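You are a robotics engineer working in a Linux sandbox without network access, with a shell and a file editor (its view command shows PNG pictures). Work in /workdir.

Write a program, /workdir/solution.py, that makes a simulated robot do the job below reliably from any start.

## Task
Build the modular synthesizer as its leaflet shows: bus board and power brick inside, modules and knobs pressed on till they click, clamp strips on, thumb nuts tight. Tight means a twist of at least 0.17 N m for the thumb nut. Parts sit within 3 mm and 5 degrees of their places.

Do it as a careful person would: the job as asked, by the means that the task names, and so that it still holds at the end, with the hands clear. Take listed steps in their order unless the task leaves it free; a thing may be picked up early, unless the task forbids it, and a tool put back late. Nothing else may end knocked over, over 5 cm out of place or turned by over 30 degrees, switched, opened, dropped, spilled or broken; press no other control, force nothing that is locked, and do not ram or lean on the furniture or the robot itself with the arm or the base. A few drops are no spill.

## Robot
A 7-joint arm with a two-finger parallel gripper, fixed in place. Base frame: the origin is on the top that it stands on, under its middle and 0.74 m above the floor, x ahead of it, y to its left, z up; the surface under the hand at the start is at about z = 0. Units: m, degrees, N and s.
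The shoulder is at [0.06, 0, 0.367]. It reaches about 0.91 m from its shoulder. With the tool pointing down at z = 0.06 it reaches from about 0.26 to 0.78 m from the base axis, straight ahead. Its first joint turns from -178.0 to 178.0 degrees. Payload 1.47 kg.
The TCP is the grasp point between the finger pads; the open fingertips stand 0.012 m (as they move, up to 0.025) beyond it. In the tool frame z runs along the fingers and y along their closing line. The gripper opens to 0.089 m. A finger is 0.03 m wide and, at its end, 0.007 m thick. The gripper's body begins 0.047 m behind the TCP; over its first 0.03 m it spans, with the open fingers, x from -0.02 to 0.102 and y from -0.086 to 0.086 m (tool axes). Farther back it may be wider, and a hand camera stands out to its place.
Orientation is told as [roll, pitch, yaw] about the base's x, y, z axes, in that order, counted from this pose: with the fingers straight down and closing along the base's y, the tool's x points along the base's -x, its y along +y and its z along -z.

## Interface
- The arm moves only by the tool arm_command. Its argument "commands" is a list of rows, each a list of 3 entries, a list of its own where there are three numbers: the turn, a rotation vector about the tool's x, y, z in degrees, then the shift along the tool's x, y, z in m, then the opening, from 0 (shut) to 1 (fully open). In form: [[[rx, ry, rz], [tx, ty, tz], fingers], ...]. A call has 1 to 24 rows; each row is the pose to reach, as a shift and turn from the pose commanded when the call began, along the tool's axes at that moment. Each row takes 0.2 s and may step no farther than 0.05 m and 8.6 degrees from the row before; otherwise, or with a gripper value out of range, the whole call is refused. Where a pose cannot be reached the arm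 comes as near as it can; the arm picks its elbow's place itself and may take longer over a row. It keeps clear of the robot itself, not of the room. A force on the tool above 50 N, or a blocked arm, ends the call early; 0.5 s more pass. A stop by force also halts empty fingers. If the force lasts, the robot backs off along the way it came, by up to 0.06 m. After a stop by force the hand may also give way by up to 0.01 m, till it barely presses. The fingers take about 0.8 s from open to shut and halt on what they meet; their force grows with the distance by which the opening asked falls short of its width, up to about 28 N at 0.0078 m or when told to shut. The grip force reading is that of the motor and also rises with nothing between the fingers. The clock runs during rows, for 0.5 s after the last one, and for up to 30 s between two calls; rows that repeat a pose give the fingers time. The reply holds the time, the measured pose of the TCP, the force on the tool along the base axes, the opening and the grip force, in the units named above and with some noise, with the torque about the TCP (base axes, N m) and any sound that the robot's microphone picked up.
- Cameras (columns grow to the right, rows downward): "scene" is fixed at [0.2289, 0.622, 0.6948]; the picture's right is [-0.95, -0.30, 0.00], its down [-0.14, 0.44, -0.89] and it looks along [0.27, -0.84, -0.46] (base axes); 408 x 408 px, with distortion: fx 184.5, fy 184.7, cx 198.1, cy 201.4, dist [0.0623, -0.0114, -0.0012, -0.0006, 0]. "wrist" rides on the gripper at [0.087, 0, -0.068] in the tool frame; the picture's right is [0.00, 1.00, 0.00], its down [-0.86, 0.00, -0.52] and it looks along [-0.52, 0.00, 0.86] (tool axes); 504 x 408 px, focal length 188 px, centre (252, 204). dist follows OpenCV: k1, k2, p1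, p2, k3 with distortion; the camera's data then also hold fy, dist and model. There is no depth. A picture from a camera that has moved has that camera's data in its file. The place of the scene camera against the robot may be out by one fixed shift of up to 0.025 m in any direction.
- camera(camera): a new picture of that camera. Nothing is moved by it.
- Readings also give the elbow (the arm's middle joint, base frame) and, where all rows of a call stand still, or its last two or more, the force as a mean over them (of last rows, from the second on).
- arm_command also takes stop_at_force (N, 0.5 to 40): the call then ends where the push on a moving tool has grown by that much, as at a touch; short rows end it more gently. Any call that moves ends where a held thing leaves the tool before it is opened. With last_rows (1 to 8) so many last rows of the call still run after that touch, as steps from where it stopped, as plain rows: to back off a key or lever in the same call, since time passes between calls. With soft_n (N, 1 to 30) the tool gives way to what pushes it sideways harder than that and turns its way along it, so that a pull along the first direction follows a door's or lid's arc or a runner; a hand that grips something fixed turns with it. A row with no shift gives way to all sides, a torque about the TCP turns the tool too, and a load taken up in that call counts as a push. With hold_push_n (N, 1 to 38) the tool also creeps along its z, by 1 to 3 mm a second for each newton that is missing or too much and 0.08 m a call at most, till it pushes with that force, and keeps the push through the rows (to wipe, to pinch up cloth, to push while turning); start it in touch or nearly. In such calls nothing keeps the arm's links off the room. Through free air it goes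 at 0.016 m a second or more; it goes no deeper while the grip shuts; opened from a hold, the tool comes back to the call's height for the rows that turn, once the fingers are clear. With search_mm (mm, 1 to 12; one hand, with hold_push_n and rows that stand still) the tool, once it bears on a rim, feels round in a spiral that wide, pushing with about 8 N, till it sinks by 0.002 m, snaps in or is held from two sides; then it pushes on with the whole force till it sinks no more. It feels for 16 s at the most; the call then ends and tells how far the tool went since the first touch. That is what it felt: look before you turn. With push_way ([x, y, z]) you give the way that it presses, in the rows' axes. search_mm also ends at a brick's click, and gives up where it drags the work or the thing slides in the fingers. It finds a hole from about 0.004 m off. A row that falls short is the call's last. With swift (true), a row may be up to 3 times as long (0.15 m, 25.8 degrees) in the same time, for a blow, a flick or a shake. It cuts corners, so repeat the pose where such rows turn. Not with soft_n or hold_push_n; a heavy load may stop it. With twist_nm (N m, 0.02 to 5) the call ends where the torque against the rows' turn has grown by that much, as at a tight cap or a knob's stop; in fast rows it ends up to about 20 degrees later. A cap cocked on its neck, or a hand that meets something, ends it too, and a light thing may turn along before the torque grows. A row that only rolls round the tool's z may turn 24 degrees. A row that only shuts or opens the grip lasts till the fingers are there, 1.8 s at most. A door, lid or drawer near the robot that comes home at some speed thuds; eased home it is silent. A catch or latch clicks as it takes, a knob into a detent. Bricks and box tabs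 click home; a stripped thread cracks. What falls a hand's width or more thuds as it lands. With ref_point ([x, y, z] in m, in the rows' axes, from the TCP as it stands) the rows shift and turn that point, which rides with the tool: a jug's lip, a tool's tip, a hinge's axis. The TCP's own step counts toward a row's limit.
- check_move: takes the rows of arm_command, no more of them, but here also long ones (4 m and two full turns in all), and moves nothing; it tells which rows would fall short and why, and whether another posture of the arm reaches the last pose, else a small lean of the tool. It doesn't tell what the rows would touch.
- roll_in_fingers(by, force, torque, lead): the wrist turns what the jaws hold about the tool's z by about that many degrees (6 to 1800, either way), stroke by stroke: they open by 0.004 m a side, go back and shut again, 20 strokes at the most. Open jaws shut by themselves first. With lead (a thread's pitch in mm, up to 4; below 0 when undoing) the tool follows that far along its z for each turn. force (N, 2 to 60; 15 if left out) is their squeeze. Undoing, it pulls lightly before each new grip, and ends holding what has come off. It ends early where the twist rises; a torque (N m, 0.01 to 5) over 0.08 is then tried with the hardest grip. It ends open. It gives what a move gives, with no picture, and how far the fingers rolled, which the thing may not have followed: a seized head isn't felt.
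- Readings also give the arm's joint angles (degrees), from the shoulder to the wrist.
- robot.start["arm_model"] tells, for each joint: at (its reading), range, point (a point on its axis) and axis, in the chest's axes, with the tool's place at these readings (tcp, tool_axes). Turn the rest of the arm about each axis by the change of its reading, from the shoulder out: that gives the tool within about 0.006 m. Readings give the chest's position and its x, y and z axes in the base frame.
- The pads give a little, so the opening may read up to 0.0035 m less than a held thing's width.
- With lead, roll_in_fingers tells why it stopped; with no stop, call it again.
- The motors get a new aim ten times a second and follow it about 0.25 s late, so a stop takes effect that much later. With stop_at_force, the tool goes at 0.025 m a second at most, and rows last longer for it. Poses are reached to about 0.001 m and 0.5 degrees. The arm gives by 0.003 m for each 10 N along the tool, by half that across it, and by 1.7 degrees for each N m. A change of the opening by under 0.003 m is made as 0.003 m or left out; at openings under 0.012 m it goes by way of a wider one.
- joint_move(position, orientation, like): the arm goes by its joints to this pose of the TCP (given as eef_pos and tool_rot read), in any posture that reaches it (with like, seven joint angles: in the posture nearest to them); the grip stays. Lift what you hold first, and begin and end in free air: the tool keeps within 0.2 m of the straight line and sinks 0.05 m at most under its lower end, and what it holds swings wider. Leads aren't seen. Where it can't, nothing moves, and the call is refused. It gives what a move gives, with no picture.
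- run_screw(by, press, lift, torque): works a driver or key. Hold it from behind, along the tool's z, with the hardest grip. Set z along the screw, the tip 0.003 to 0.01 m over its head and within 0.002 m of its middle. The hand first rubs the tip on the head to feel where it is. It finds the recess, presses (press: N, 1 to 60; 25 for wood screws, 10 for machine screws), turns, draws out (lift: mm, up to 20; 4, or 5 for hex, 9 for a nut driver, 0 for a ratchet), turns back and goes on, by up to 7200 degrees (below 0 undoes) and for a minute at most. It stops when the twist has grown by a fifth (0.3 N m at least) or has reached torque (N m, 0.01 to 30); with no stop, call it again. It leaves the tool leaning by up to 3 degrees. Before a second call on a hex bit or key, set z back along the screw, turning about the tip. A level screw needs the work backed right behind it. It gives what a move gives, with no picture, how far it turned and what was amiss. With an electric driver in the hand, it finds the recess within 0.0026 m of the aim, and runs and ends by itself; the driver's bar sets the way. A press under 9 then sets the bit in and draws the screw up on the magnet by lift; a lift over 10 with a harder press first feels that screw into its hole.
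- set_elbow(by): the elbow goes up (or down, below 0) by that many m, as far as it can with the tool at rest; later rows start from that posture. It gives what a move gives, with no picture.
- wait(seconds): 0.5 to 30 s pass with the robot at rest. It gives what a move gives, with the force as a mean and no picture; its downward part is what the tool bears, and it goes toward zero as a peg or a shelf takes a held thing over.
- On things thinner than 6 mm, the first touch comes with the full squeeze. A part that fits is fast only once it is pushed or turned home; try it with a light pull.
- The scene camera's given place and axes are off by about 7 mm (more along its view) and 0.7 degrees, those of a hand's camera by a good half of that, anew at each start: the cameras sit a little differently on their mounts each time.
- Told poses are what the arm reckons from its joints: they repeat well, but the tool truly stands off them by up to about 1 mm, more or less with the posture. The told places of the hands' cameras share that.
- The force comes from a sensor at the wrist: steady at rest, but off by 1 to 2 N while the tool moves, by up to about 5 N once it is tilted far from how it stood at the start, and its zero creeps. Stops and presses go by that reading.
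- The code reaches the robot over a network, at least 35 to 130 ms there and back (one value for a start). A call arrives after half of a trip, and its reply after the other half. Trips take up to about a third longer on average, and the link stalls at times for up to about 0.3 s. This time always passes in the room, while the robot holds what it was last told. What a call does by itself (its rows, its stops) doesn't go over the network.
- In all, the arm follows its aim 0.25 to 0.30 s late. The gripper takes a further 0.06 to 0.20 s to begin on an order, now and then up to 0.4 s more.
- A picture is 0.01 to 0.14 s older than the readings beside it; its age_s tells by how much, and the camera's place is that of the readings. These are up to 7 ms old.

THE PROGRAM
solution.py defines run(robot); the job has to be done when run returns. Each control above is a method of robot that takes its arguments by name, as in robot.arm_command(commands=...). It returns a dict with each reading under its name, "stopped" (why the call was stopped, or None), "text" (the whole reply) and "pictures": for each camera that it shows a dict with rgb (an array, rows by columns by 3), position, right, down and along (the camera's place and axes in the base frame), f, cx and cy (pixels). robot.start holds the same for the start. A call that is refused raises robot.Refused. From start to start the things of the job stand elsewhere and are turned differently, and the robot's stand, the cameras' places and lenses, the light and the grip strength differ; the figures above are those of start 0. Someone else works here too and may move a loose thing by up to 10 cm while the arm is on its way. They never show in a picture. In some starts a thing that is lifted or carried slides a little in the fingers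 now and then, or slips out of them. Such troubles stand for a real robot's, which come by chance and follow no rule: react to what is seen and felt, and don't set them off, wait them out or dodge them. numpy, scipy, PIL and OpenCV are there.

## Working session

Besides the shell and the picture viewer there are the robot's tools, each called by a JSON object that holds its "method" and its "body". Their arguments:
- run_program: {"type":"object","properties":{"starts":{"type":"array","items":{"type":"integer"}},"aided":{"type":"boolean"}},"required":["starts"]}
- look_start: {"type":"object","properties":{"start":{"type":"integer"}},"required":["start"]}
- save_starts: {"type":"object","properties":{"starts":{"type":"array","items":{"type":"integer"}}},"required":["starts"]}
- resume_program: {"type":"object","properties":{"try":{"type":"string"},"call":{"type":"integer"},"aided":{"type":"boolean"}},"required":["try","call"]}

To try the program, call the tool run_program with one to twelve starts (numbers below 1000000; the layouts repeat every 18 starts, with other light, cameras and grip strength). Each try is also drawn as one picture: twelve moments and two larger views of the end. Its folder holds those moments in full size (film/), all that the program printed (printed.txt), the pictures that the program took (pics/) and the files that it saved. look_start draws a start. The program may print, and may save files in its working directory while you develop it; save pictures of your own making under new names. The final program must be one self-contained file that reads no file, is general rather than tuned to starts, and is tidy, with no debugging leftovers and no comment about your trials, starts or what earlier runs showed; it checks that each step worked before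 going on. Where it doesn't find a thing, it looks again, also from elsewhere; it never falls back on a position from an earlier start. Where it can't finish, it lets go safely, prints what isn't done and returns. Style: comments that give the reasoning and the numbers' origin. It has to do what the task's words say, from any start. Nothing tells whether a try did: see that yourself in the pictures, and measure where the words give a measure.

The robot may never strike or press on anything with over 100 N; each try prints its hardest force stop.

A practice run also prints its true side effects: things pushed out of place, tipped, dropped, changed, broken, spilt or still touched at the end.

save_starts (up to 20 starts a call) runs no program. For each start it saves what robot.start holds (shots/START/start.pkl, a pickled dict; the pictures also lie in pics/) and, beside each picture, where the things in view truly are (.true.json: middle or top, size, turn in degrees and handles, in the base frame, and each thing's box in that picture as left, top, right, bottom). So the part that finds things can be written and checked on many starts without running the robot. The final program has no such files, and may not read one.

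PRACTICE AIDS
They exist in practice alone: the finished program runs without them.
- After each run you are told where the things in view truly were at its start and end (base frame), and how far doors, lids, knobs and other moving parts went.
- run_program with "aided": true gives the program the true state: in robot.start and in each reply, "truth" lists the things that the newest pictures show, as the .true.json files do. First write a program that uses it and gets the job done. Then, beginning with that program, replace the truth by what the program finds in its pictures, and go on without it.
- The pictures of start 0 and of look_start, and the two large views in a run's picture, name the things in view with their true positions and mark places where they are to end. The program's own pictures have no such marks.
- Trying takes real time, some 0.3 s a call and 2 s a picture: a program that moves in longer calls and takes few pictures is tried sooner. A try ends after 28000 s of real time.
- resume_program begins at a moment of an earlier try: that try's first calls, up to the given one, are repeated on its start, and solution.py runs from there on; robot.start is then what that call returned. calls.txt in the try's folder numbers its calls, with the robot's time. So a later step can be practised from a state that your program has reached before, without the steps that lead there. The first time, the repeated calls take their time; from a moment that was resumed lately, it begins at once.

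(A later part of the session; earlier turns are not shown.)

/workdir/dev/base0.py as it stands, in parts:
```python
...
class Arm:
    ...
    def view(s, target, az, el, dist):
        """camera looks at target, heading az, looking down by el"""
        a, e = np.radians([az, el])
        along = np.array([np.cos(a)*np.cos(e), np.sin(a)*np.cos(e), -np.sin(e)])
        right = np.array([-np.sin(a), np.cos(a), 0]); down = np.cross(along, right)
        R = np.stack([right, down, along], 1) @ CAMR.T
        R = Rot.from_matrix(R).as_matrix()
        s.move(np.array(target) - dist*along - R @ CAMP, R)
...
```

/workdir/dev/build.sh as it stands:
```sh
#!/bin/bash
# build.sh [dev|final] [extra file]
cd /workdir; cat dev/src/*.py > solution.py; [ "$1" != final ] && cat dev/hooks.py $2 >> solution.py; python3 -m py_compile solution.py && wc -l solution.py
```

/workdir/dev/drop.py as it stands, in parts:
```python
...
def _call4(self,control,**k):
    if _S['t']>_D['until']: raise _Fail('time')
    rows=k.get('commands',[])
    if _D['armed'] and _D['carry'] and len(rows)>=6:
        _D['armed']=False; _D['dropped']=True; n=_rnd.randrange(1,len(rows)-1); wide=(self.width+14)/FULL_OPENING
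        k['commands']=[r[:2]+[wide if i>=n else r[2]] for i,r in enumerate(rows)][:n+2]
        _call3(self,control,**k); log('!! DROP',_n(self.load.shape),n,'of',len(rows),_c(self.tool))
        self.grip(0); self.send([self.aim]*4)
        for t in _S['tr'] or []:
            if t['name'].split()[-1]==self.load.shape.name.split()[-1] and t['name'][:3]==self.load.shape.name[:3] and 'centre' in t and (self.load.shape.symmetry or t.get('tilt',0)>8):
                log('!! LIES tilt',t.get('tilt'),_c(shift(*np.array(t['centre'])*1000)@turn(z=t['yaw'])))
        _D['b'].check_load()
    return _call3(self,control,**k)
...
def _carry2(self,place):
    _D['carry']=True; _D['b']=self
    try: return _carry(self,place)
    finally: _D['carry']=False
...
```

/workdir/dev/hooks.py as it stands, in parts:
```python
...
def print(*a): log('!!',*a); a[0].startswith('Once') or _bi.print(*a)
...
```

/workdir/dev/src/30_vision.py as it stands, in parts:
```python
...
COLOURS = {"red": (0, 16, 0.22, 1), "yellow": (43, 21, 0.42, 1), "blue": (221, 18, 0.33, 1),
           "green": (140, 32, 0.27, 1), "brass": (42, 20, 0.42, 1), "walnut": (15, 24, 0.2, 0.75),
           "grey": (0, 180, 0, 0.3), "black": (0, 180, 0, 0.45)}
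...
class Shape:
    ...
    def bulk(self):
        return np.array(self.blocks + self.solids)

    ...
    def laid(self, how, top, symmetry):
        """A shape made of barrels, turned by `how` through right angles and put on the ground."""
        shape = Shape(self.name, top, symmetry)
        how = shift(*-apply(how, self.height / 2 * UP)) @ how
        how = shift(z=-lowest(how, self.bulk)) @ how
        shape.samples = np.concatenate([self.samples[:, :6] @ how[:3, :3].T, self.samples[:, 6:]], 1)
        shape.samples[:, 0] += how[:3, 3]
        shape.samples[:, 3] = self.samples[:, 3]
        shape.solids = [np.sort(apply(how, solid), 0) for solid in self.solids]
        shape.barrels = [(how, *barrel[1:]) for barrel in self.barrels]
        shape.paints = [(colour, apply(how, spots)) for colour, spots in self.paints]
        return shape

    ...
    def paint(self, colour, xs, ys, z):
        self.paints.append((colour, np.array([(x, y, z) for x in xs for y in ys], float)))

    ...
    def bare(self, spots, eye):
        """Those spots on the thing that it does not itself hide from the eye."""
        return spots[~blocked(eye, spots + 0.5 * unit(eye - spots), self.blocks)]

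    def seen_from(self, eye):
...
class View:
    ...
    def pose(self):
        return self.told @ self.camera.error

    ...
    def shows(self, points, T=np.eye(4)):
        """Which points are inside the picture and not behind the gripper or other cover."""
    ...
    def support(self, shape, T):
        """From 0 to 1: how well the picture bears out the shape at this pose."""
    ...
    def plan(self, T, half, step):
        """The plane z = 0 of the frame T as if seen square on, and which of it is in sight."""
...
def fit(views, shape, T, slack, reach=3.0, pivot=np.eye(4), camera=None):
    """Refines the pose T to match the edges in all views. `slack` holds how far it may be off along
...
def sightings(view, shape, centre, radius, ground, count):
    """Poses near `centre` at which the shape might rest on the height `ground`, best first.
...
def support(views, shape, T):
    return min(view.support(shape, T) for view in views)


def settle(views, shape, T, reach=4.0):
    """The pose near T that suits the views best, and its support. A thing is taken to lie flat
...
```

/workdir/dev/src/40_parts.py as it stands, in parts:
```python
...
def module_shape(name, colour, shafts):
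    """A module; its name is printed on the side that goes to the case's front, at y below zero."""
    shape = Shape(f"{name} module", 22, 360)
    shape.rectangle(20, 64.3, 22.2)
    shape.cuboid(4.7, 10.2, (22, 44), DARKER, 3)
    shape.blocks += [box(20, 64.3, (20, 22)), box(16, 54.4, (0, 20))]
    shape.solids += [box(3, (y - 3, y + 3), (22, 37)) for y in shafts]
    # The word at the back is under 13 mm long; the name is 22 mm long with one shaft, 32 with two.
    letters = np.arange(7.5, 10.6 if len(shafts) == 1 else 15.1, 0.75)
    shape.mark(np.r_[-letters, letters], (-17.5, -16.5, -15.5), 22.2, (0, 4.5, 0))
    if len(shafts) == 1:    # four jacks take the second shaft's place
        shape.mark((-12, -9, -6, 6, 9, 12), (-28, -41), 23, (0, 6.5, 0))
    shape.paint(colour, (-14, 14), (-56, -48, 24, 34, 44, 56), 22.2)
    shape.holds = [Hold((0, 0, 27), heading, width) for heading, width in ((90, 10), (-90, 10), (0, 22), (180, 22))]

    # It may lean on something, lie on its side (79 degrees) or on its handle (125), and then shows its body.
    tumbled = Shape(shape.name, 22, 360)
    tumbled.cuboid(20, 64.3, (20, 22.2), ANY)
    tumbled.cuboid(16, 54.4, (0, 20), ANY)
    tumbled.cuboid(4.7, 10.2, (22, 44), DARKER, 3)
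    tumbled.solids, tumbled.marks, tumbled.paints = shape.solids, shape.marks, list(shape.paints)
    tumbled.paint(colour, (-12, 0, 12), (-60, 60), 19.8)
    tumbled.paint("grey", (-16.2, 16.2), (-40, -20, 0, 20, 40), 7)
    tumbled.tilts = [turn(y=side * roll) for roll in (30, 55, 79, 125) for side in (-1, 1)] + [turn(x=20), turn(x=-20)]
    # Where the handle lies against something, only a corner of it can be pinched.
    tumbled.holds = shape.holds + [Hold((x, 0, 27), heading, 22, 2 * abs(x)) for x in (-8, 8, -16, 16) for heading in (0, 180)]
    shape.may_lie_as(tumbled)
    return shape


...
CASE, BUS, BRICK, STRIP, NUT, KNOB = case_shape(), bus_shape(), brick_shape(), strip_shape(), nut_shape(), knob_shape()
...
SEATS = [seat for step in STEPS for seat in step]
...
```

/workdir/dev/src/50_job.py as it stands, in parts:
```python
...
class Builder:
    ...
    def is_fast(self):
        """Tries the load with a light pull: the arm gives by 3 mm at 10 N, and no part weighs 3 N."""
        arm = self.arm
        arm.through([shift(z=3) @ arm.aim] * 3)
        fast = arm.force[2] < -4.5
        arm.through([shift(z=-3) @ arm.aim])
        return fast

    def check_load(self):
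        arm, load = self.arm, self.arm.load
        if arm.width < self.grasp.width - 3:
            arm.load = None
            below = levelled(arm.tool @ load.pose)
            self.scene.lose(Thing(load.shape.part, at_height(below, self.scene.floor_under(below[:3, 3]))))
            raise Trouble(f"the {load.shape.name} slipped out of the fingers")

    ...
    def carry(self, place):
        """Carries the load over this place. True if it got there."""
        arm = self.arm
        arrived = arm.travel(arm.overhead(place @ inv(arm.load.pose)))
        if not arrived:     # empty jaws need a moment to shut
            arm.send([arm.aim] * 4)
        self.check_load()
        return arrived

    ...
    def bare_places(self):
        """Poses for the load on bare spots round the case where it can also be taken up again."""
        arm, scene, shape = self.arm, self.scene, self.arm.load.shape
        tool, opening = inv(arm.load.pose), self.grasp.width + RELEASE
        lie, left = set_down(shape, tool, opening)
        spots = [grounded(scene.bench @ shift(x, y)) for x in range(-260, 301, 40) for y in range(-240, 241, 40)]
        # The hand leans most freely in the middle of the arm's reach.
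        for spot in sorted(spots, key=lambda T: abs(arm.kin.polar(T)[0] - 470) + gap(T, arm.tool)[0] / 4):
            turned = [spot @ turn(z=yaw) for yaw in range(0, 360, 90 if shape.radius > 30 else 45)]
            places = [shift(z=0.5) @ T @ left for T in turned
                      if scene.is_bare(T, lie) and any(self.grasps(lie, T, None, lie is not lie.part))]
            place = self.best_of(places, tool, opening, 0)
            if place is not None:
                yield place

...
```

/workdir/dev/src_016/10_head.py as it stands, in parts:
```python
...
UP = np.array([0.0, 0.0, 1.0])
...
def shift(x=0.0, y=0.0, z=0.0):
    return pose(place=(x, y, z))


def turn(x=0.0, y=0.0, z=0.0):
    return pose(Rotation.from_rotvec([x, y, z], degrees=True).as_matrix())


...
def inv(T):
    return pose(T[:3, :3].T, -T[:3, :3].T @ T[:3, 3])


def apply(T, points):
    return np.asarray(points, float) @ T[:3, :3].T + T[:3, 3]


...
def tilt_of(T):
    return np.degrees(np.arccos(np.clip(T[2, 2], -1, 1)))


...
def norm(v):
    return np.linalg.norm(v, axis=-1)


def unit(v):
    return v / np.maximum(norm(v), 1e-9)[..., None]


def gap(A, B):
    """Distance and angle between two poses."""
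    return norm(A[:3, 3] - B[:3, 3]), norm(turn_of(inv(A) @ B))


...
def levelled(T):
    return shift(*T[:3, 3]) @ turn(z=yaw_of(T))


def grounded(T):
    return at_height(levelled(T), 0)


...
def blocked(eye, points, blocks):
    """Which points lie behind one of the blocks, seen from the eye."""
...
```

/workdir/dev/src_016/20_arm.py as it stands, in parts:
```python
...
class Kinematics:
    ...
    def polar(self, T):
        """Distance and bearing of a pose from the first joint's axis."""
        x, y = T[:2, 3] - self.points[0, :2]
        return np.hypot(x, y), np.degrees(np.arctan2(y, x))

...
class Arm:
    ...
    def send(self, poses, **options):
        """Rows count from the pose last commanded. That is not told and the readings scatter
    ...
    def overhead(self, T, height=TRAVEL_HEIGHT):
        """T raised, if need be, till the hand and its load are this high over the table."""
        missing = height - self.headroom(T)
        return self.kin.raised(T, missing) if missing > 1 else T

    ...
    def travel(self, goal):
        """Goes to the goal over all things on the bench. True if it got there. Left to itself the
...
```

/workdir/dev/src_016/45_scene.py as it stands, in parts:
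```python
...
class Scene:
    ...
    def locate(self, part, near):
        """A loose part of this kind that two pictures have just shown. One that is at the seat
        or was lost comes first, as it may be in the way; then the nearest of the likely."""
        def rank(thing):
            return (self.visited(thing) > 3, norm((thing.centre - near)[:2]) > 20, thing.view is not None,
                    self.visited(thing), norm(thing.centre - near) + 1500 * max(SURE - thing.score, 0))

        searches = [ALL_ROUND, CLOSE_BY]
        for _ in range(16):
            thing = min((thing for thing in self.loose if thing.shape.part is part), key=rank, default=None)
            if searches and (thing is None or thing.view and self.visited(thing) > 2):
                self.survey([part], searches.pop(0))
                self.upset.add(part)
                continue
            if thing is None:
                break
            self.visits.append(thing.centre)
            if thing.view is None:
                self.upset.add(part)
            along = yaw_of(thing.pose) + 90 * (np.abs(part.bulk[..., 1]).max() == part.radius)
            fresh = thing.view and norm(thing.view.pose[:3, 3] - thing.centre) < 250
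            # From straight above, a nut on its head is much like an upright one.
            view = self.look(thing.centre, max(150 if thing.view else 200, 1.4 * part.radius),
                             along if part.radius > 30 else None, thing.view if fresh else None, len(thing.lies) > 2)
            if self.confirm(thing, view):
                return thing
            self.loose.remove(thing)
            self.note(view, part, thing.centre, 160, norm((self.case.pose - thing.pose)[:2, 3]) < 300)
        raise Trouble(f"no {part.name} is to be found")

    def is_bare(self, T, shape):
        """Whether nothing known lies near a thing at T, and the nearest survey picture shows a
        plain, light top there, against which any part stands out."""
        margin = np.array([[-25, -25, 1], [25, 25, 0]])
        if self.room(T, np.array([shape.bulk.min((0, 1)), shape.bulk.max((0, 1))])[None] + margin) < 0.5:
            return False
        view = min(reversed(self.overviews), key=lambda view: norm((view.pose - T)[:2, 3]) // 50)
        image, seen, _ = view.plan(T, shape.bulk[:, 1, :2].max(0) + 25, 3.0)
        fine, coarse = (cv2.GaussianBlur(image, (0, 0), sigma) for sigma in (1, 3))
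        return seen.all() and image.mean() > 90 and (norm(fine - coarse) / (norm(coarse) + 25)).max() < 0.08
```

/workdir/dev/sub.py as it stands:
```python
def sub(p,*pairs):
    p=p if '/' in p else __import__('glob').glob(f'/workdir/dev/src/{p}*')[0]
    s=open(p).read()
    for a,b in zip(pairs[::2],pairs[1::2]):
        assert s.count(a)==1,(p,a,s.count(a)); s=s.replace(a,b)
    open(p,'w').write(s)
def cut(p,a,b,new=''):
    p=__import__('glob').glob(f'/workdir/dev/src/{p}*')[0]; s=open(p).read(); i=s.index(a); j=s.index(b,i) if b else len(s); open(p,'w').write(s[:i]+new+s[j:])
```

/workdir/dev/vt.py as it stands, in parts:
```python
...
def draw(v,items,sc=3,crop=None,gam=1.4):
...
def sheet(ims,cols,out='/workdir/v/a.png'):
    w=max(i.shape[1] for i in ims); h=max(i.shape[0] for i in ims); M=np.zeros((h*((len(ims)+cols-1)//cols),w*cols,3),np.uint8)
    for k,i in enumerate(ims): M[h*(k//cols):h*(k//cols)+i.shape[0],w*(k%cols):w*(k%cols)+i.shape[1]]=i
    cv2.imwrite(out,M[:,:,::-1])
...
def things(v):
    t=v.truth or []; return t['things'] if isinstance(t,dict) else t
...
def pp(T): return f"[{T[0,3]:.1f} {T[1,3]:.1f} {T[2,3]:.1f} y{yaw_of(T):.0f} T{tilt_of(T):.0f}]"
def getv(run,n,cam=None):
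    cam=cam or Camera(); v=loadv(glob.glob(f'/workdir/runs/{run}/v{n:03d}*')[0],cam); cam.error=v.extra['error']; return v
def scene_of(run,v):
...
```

View /workdir/v/a.png

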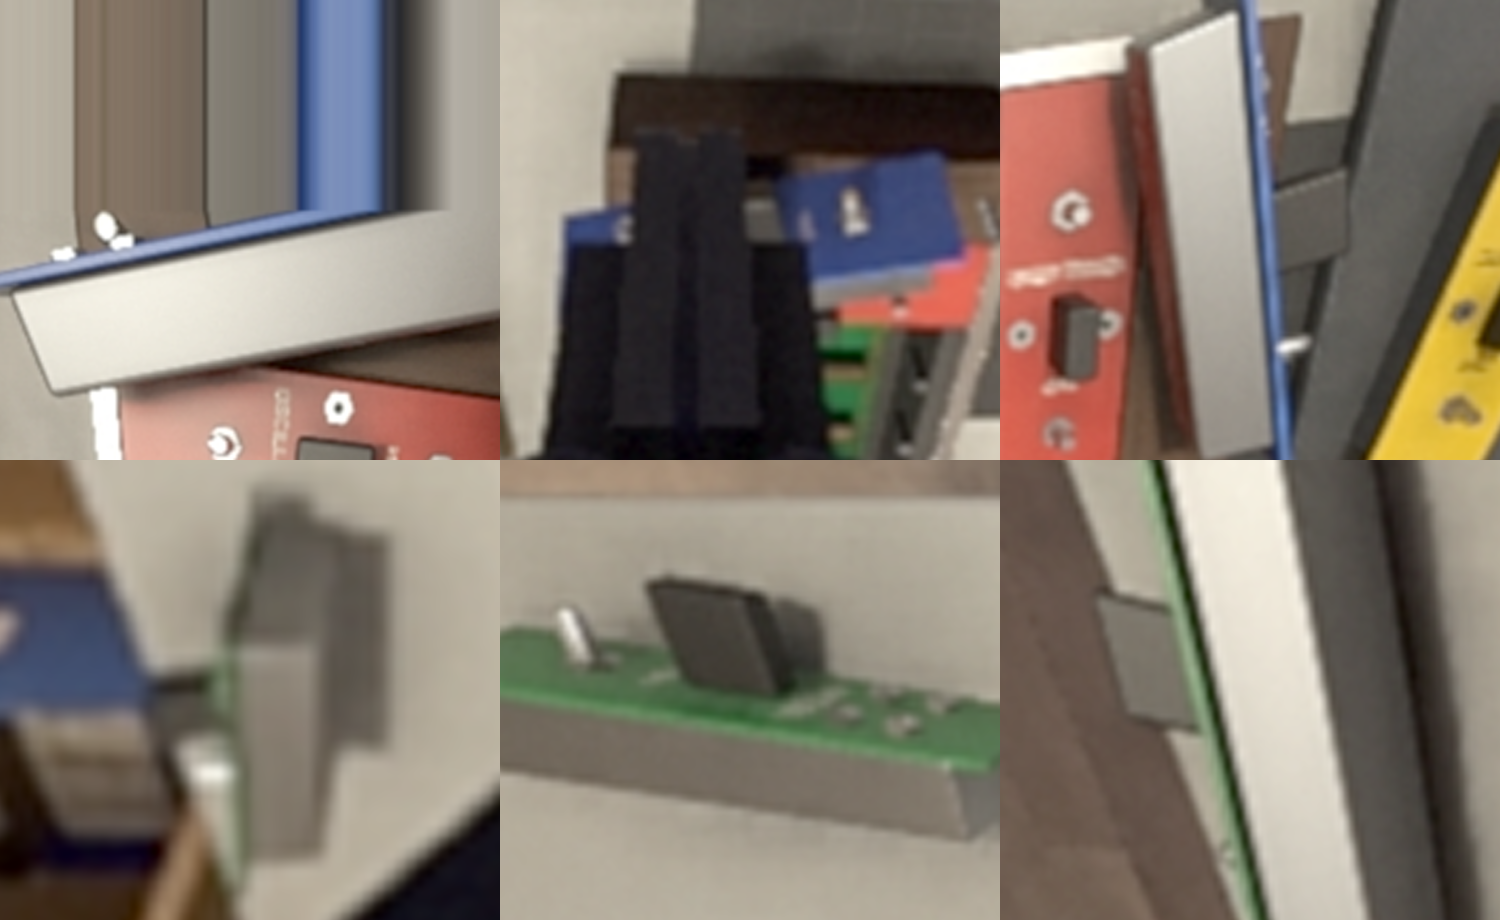

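```bash
cd /workdir && cat > /tmp/m5.py <<'EOF'
exec(open('/workdir/dev/vt.py').read())
def tpose(v,S,t):
    c=[shift(*np.array(t['centre'])*1000)@turn(z=t['yaw'])@turn(y=s*t['tilt'])@shift(z=-22) for s in (1,-1)]
    c=[fit([v],S,T,(3,3,3,3,3,3),4) for T in c]; return max(c,key=lambda T:v.support(S,T))
ims=[]
for name,ns in (('blue',(46,47,48,49,50,51)),('green',(126,127,129,130,136))):
    S=[s.shape for s in SEATS if s.shape.name.startswith(name)][0].lies[1]
    for n in ns:
        v=getv('016_start60',n); t=[x for x in things(v) if x['name'].startswith(name)]
        if not t: continue
        t=t[0]; c=np.array(t['centre'])*1000; T=tpose(v,S,t); N=copy(S); N.paints=[]
        ax=v.pose[:3,:3]@unit(np.array([0,-.33,1])); ctr=v.pose[:3,3]+ax*(10-v.pose[2,3])/ax[2]
        o=f"{n} d{norm(v.pose[:3,3]-c):.0f} off{norm((ctr-c)[:2]):.0f} true {v.support(S,T):.2f} nopaint {v.support(N,T):.2f} whole {v.shows(S.samples[:,0],T).mean():.2f} |"
        lev=50 if name=='blue' else 2
        for F in sightings(v,S,ctr,180,lev,3):
            if norm(apply(F,22*UP)-c)<30: G,s=settle([v],S,F); o+=f" {norm(apply(F,22*UP)-c):.0f} T{tilt_of(F):.0f}->{s:.2f} T{tilt_of(G):.0f}"
        print(o); ims.append(draw(v,[(S,T)],3,(400,400)))
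sheet(ims,4)
EOF
python3 /tmp/m5.py
```

```text
46 d372 off232 true 0.05 nopaint 0.32 whole 1.00 |
47 d419 off414 true 0.00 nopaint 0.00 whole 0.00 |
48 d263 off128 true 0.29 nopaint 0.70 whole 1.00 | 8 T79->0.00 T0 5 T79->0.59 T69 5 T125->0.00 T0 27 T30->0.00 T39
49 d377 off413 true 0.00 nopaint 0.00 whole 0.00 |
50 d287 off215 true 0.82 nopaint 0.82 whole 0.27 |
51 d283 off214 true 0.92 nopaint 0.92 whole 0.22 |
126 d165 off70 true 0.91 nopaint 0.91 whole 0.92 | 5 T30->0.92 T0 11 T79->0.40 T75 8 T55->0.47 T67 20 T20->0.44 T13 21 T125->0.32 T123 25 T125->0.12 T0 17 T20->0.40 T20 19 T55->0.26 T0 19 T79->0.42 T82
127 d197 off36 true 0.00 nopaint 0.91 whole 1.00 | 3 T79->0.00 T0 7 T79->0.07 T77 7 T125->0.18 T134 8 T125->0.23 T110 29 T20->0.00 T0 9 T55->0.00 T0 16 T30->0.00 T0
129 d350 off212 true 0.64 nopaint 0.85 whole 1.00 |
130 d357 off237 true 0.00 nopaint 0.79 whole 0.85 |
136 d285 off68 true 0.13 nopaint 0.91 whole 1.00 |
```

View /workdir/v/a.png

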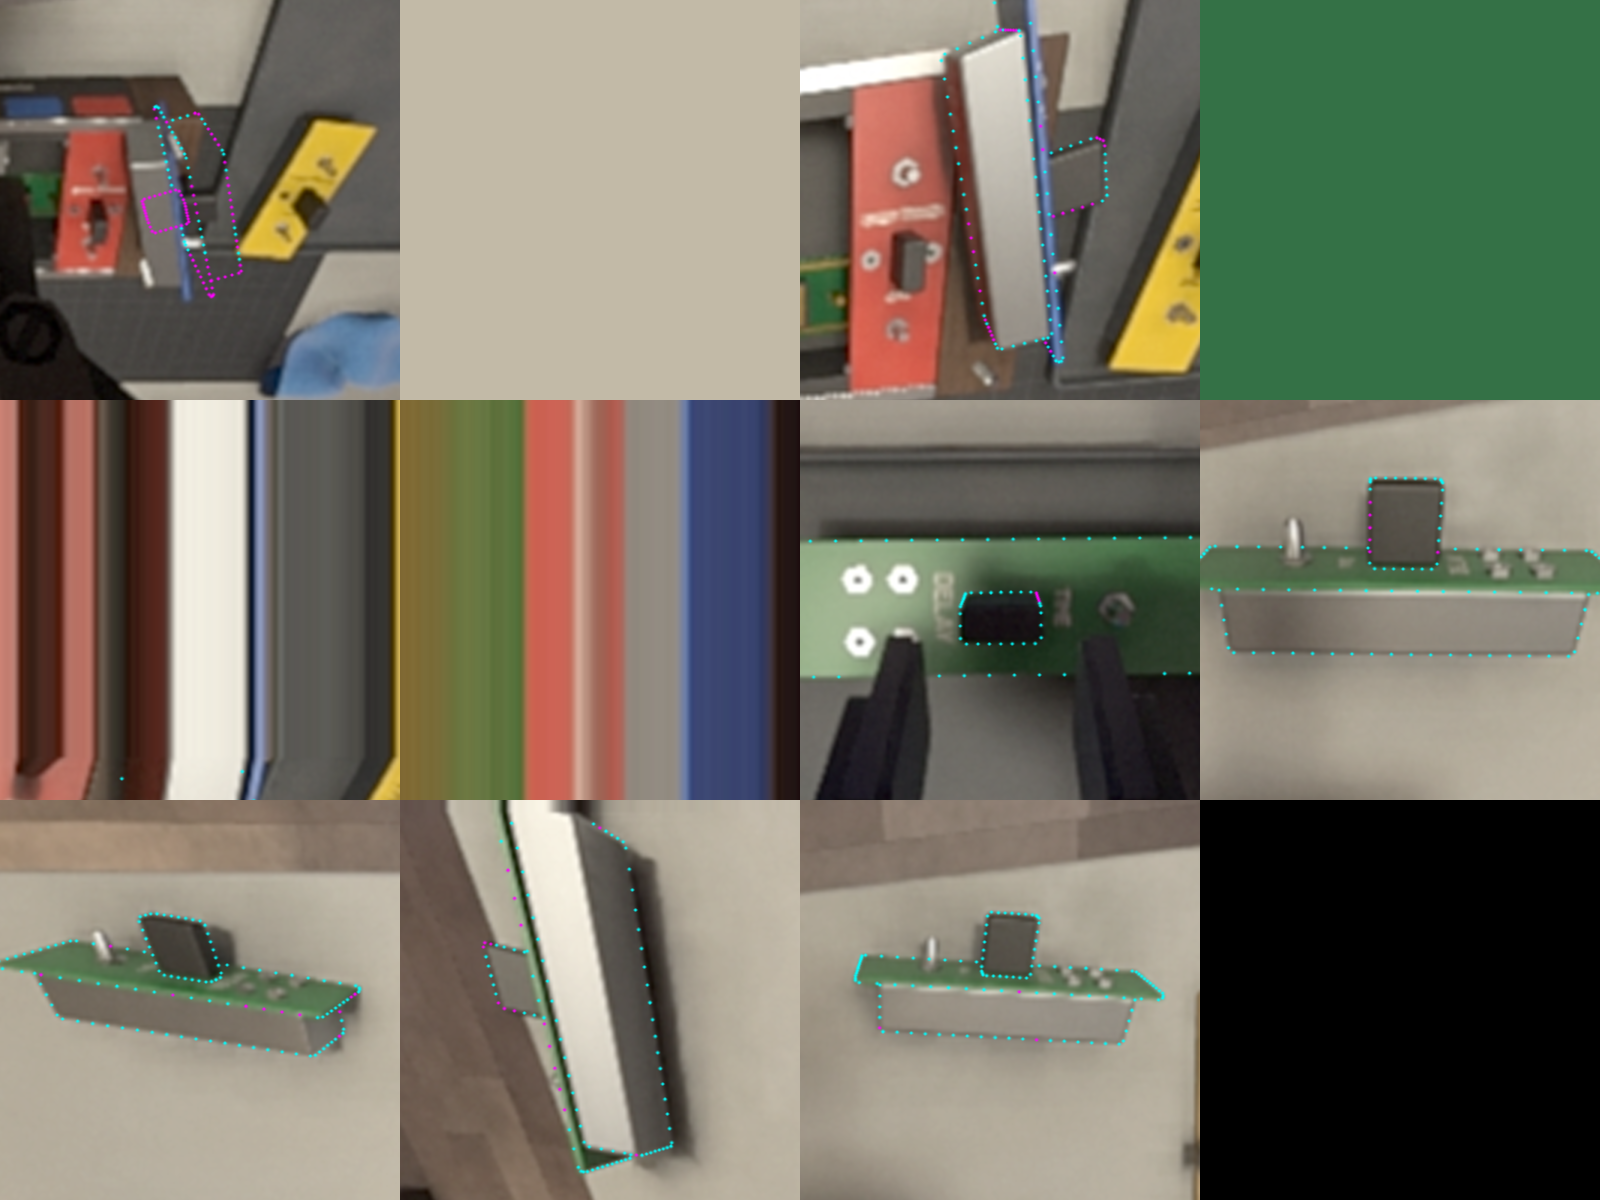

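```bash
cd /workdir && cat > /tmp/e7.py <<'EOF'
exec(open('/workdir/dev/sub.py').read())
sub('30','''        """Those spots on the thing that it does not itself hide from the eye."""
        return spots[~blocked(eye, spots + 0.5 * unit(eye - spots), self.blocks)]
''','''        """The spots of paint that the eye can judge: not hidden, nor seen so flat that they mirror."""
        return spots[~blocked(eye, spots + 0.5 * UP, self.blocks) & (unit(eye - spots)[:, 2] > 0.45)]
''','"green": (140, 32, 0.27, 1)','"green": (135, 38, 0.27, 1)')
sub('40','''    tumbled.paint(colour, (-12, 0, 12), (-60, 60), 19.8)
    tumbled.paint("grey", (-16.2, 16.2), (-40, -20, 0, 20, 40), 7)
''','','list(shape.paints)','shape.paints')
sub('45','max(150 if thing.view else 200, 1.4 * part.radius)','max(150, 1.4 * part.radius) + 90 * (thing.view is None)',
'''        """Whether nothing known lies near a thing at T, and the nearest survey picture shows a
        plain, light top there, against which any part stands out."""''','''        """Whether nothing known lies near a thing at T, and a survey picture shows a plain top there.
        For a black knob that has to be a light one."""''',
'''        view = min(reversed(self.overviews), key=lambda view: norm((view.pose - T)[:2, 3]) // 50)
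        image, seen, _ = view.plan(T, shape.bulk[:, 1, :2].max(0) + 25, 3.0)
        fine, coarse = (cv2.GaussianBlur(image, (0, 0), sigma) for sigma in (1, 3))
        return seen.all() and image.mean() > 90 and (norm(fine - coarse) / (norm(coarse) + 25)).max() < 0.08
''','''        for view in sorted(reversed(self.overviews), key=lambda view: norm((view.pose - T)[:2, 3]) // 50)[:3]:
            image, seen, _ = view.plan(T, shape.bulk[:, 1, :2].max(0) + 25, 3.0)
            if seen.all():
                fine, coarse = (cv2.GaussianBlur(image, (0, 0), sigma) for sigma in (1, 3))
                plain = (norm(fine - coarse) / (norm(coarse) + 25)).max() < 0.08
                return plain and (shape.part is not KNOB or image.mean() > 90)
        return False
''')
sub('50','''    def check_load(self):
        arm, load = self.arm, self.arm.load
        if arm.width < self.grasp.width - 3:
            arm.load = None
            below = levelled(arm.tool @ load.pose)
''','''    def check_load(self, before):
        """Notices a load that has left the fingers since the tool was at `before`. The stop comes
        late, so the load is to be looked for some 50 mm back along the way."""
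        arm, load = self.arm, self.arm.load
        if arm.width < self.grasp.width - 3:
            arm.load = None
            back = (before - arm.tool)[:2, 3]
            below = shift(*unit(back) * min(norm(back), 50)) @ levelled(arm.tool @ load.pose)
''','''        arm = self.arm
        arrived = arm.travel(arm.overhead(place @ inv(arm.load.pose)))
''','''        arm, before = self.arm, self.arm.tool
        arrived = arm.travel(arm.overhead(place @ inv(arm.load.pose)))
''','''            arm.send([arm.aim] * 4)
        self.check_load()
''','''            arm.send([arm.aim] * 4)
        self.check_load(before)
''','''            self.check_load()
            if touched and''','''            self.check_load(goal)
            if touched and''','''                self.check_load()
                early''','''                self.check_load(goal)
                early''','for y in range(-240, 241, 40)]','for y in range(-200, 241, 40)]',
'abs(arm.kin.polar(T)[0] - 470) + gap(T, arm.tool)[0] / 4','abs(arm.kin.polar(T)[0] - 470) + gap(T, arm.tool)[0]')
EOF
python3 /tmp/e7.py; sed -i "s/_D\['b'\].check_load()/_D['b'].check_load(_D['from'])/; s/_D\['carry'\]=True; _D\['b'\]=self/&; _D['from']=self.arm.tool/" dev/drop.py; python3 /tmp/m5.py; cat > /tmp/m6.py <<'EOF'
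exec(open('/workdir/dev/vt.py').read())
S=[s.shape for s in SEATS if s.shape.name.startswith('white')][0]
for run in ('015_start42','015_start43','015_start49','016_start60','012_start8','012_start2'):
    v=getv(run,12); B,sc=scene_of(run,v); print(run,pp(sc.bench))
    for y in range(240,-201,-40):
        print(f'{y:5d}',''.join('KM'[0] if sc.is_bare(T,KNOB) and not any(sc.is_bare(T@turn(z=a),S) for a in (0,90)) else 'B' if sc.is_bare(T,KNOB) else 'M' if any(sc.is_bare(T@turn(z=a),S) for a in (0,90)) else 'n' if sc.is_bare(T,NUT) else '.' for T in [grounded(sc.bench@shift(x,y)) for x in range(-260,301,40)]),end=' |' if y>-200 else '\n')
EOF
python3 /tmp/m6.py
```

```text
46 d372 off232 true 0.77 nopaint 0.77 whole 1.00 |
47 d419 off414 true 0.00 nopaint 0.00 whole 0.00 |
48 d263 off128 true 0.70 nopaint 0.70 whole 1.00 | 24 T79->0.41 T86 8 T125->0.44 T122 6 T79->0.69 T70
49 d377 off413 true 0.00 nopaint 0.00 whole 0.00 |
50 d287 off215 true 0.82 nopaint 0.82 whole 0.27 |
51 d283 off214 true 0.92 nopaint 0.92 whole 0.22 |
126 d165 off70 true 0.91 nopaint 0.91 whole 0.92 | 5 T30->0.92 T0 17 T125->0.47 T0 11 T79->0.40 T75 8 T55->0.48 T67 12 T125->0.39 T122 17 T20->0.60 T20 20 T20->0.46 T20
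127 d197 off36 true 0.91 nopaint 0.91 whole 1.00 | 2 T79->0.91 T80 5 T79->0.29 T76 17 T125->0.52 T94 15 T30->0.34 T22
129 d350 off212 true 0.85 nopaint 0.85 whole 1.00 |
130 d357 off237 true 0.79 nopaint 0.79 whole 0.85 |
136 d285 off68 true 0.91 nopaint 0.91 whole 1.00 | 3 T79->0.91 T80 29 T79->0.40 T82
015_start42 [469.9 -154.5 -0.1 y136 T0]
  240 .nnnnMnn..KK... |  200 .nMnnnnn..KK... |  160 .nn........KK.. |  120 ............KK. |   80 ............... |   40 ............... |    0 ............... |  -40 ............... |  -80 ............... | -120 ............... | -160 ...........K... | -200 ...........KBBB
015_start43 [219.1 -349.4 0.1 y90 T0]
  240 .nnnnnnn..K.... |  200 ..MnnMnn....... |  160 ..nn........... |  120 ............... |   80 ............... |   40 ............... |    0 ............... |  -40 ............... |  -80 ............... | -120 ............... | -160 ............... | -200 ...........KBBB
015_start49 [473.7 -162.3 -0.1 y135 T0]
  240 .nnnMMnn..KK... |  200 .nMnnnnn..KK... |  160 .nnn.......KK.. |  120 ............... |   80 ............... |   40 ............... |    0 ............... |  -40 ............... |  -80 ............... | -120 ............... | -160 ...........KKK. | -200 ...........KKBB
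016_start60 [469.5 -154.3 -0.1 y136 T0]
  240 .nnnMMnn..KK... |  200 .MMMnnnn..KK... |  160 .nnn.......KK.. |  120 ............KK. |   80 ............... |   40 ............... |    0 ............... |  -40 ............... |  -80 ............... | -120 ............... | -160 ............... | -200 ...........KBBB
012_start8 [220.7 -400.2 -0.1 y90 T0]
  240 .nnnn.......... |  200 .nM..n.....K... |  160 .nn........K... |  120 ............... |   80 ............... |   40 ............... |    0 ............... |  -40 ............... |  -80 ............... | -120 ............... | -160 ...........KKKB | -200 ............KBB
012_start2 [440.5 -120.5 -0.1 y134 T0]
  240 .nnnnnnn..K.... |  200 .MMn.nnn..K.... |  160 .nnn.......K... |  120 ............K.. |   80 ............... |   40 ............... |    0 ............... |  -40 ............... |  -80 ............... | -120 ............... | -160 ...........KKKK | -200 ...........KBBB
```

```bash
cd /workdir && sed -i 's/until=_S\[.t.\]+400/until=_S["t"]+330/' dev/drop.py && dev/build.sh dev dev/drop.py && python3 - <<'EOF'
import re,ast,sys
src=open('/workdir/solution.py').read()
try:
    import pyflakes.api; pyflakes.api.check(src,'solution.py')
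except ImportError: print('no pyflakes')
print([l for l in src.split('\n') if 'check_load(' in l])
EOF
```

```text
1810 solution.py
no pyflakes
['    def check_load(self, before):', '        self.check_load(before)', '            self.check_load(goal)', '                self.check_load(goal)', "        _D['b'].check_load(_D['from'])"]
```

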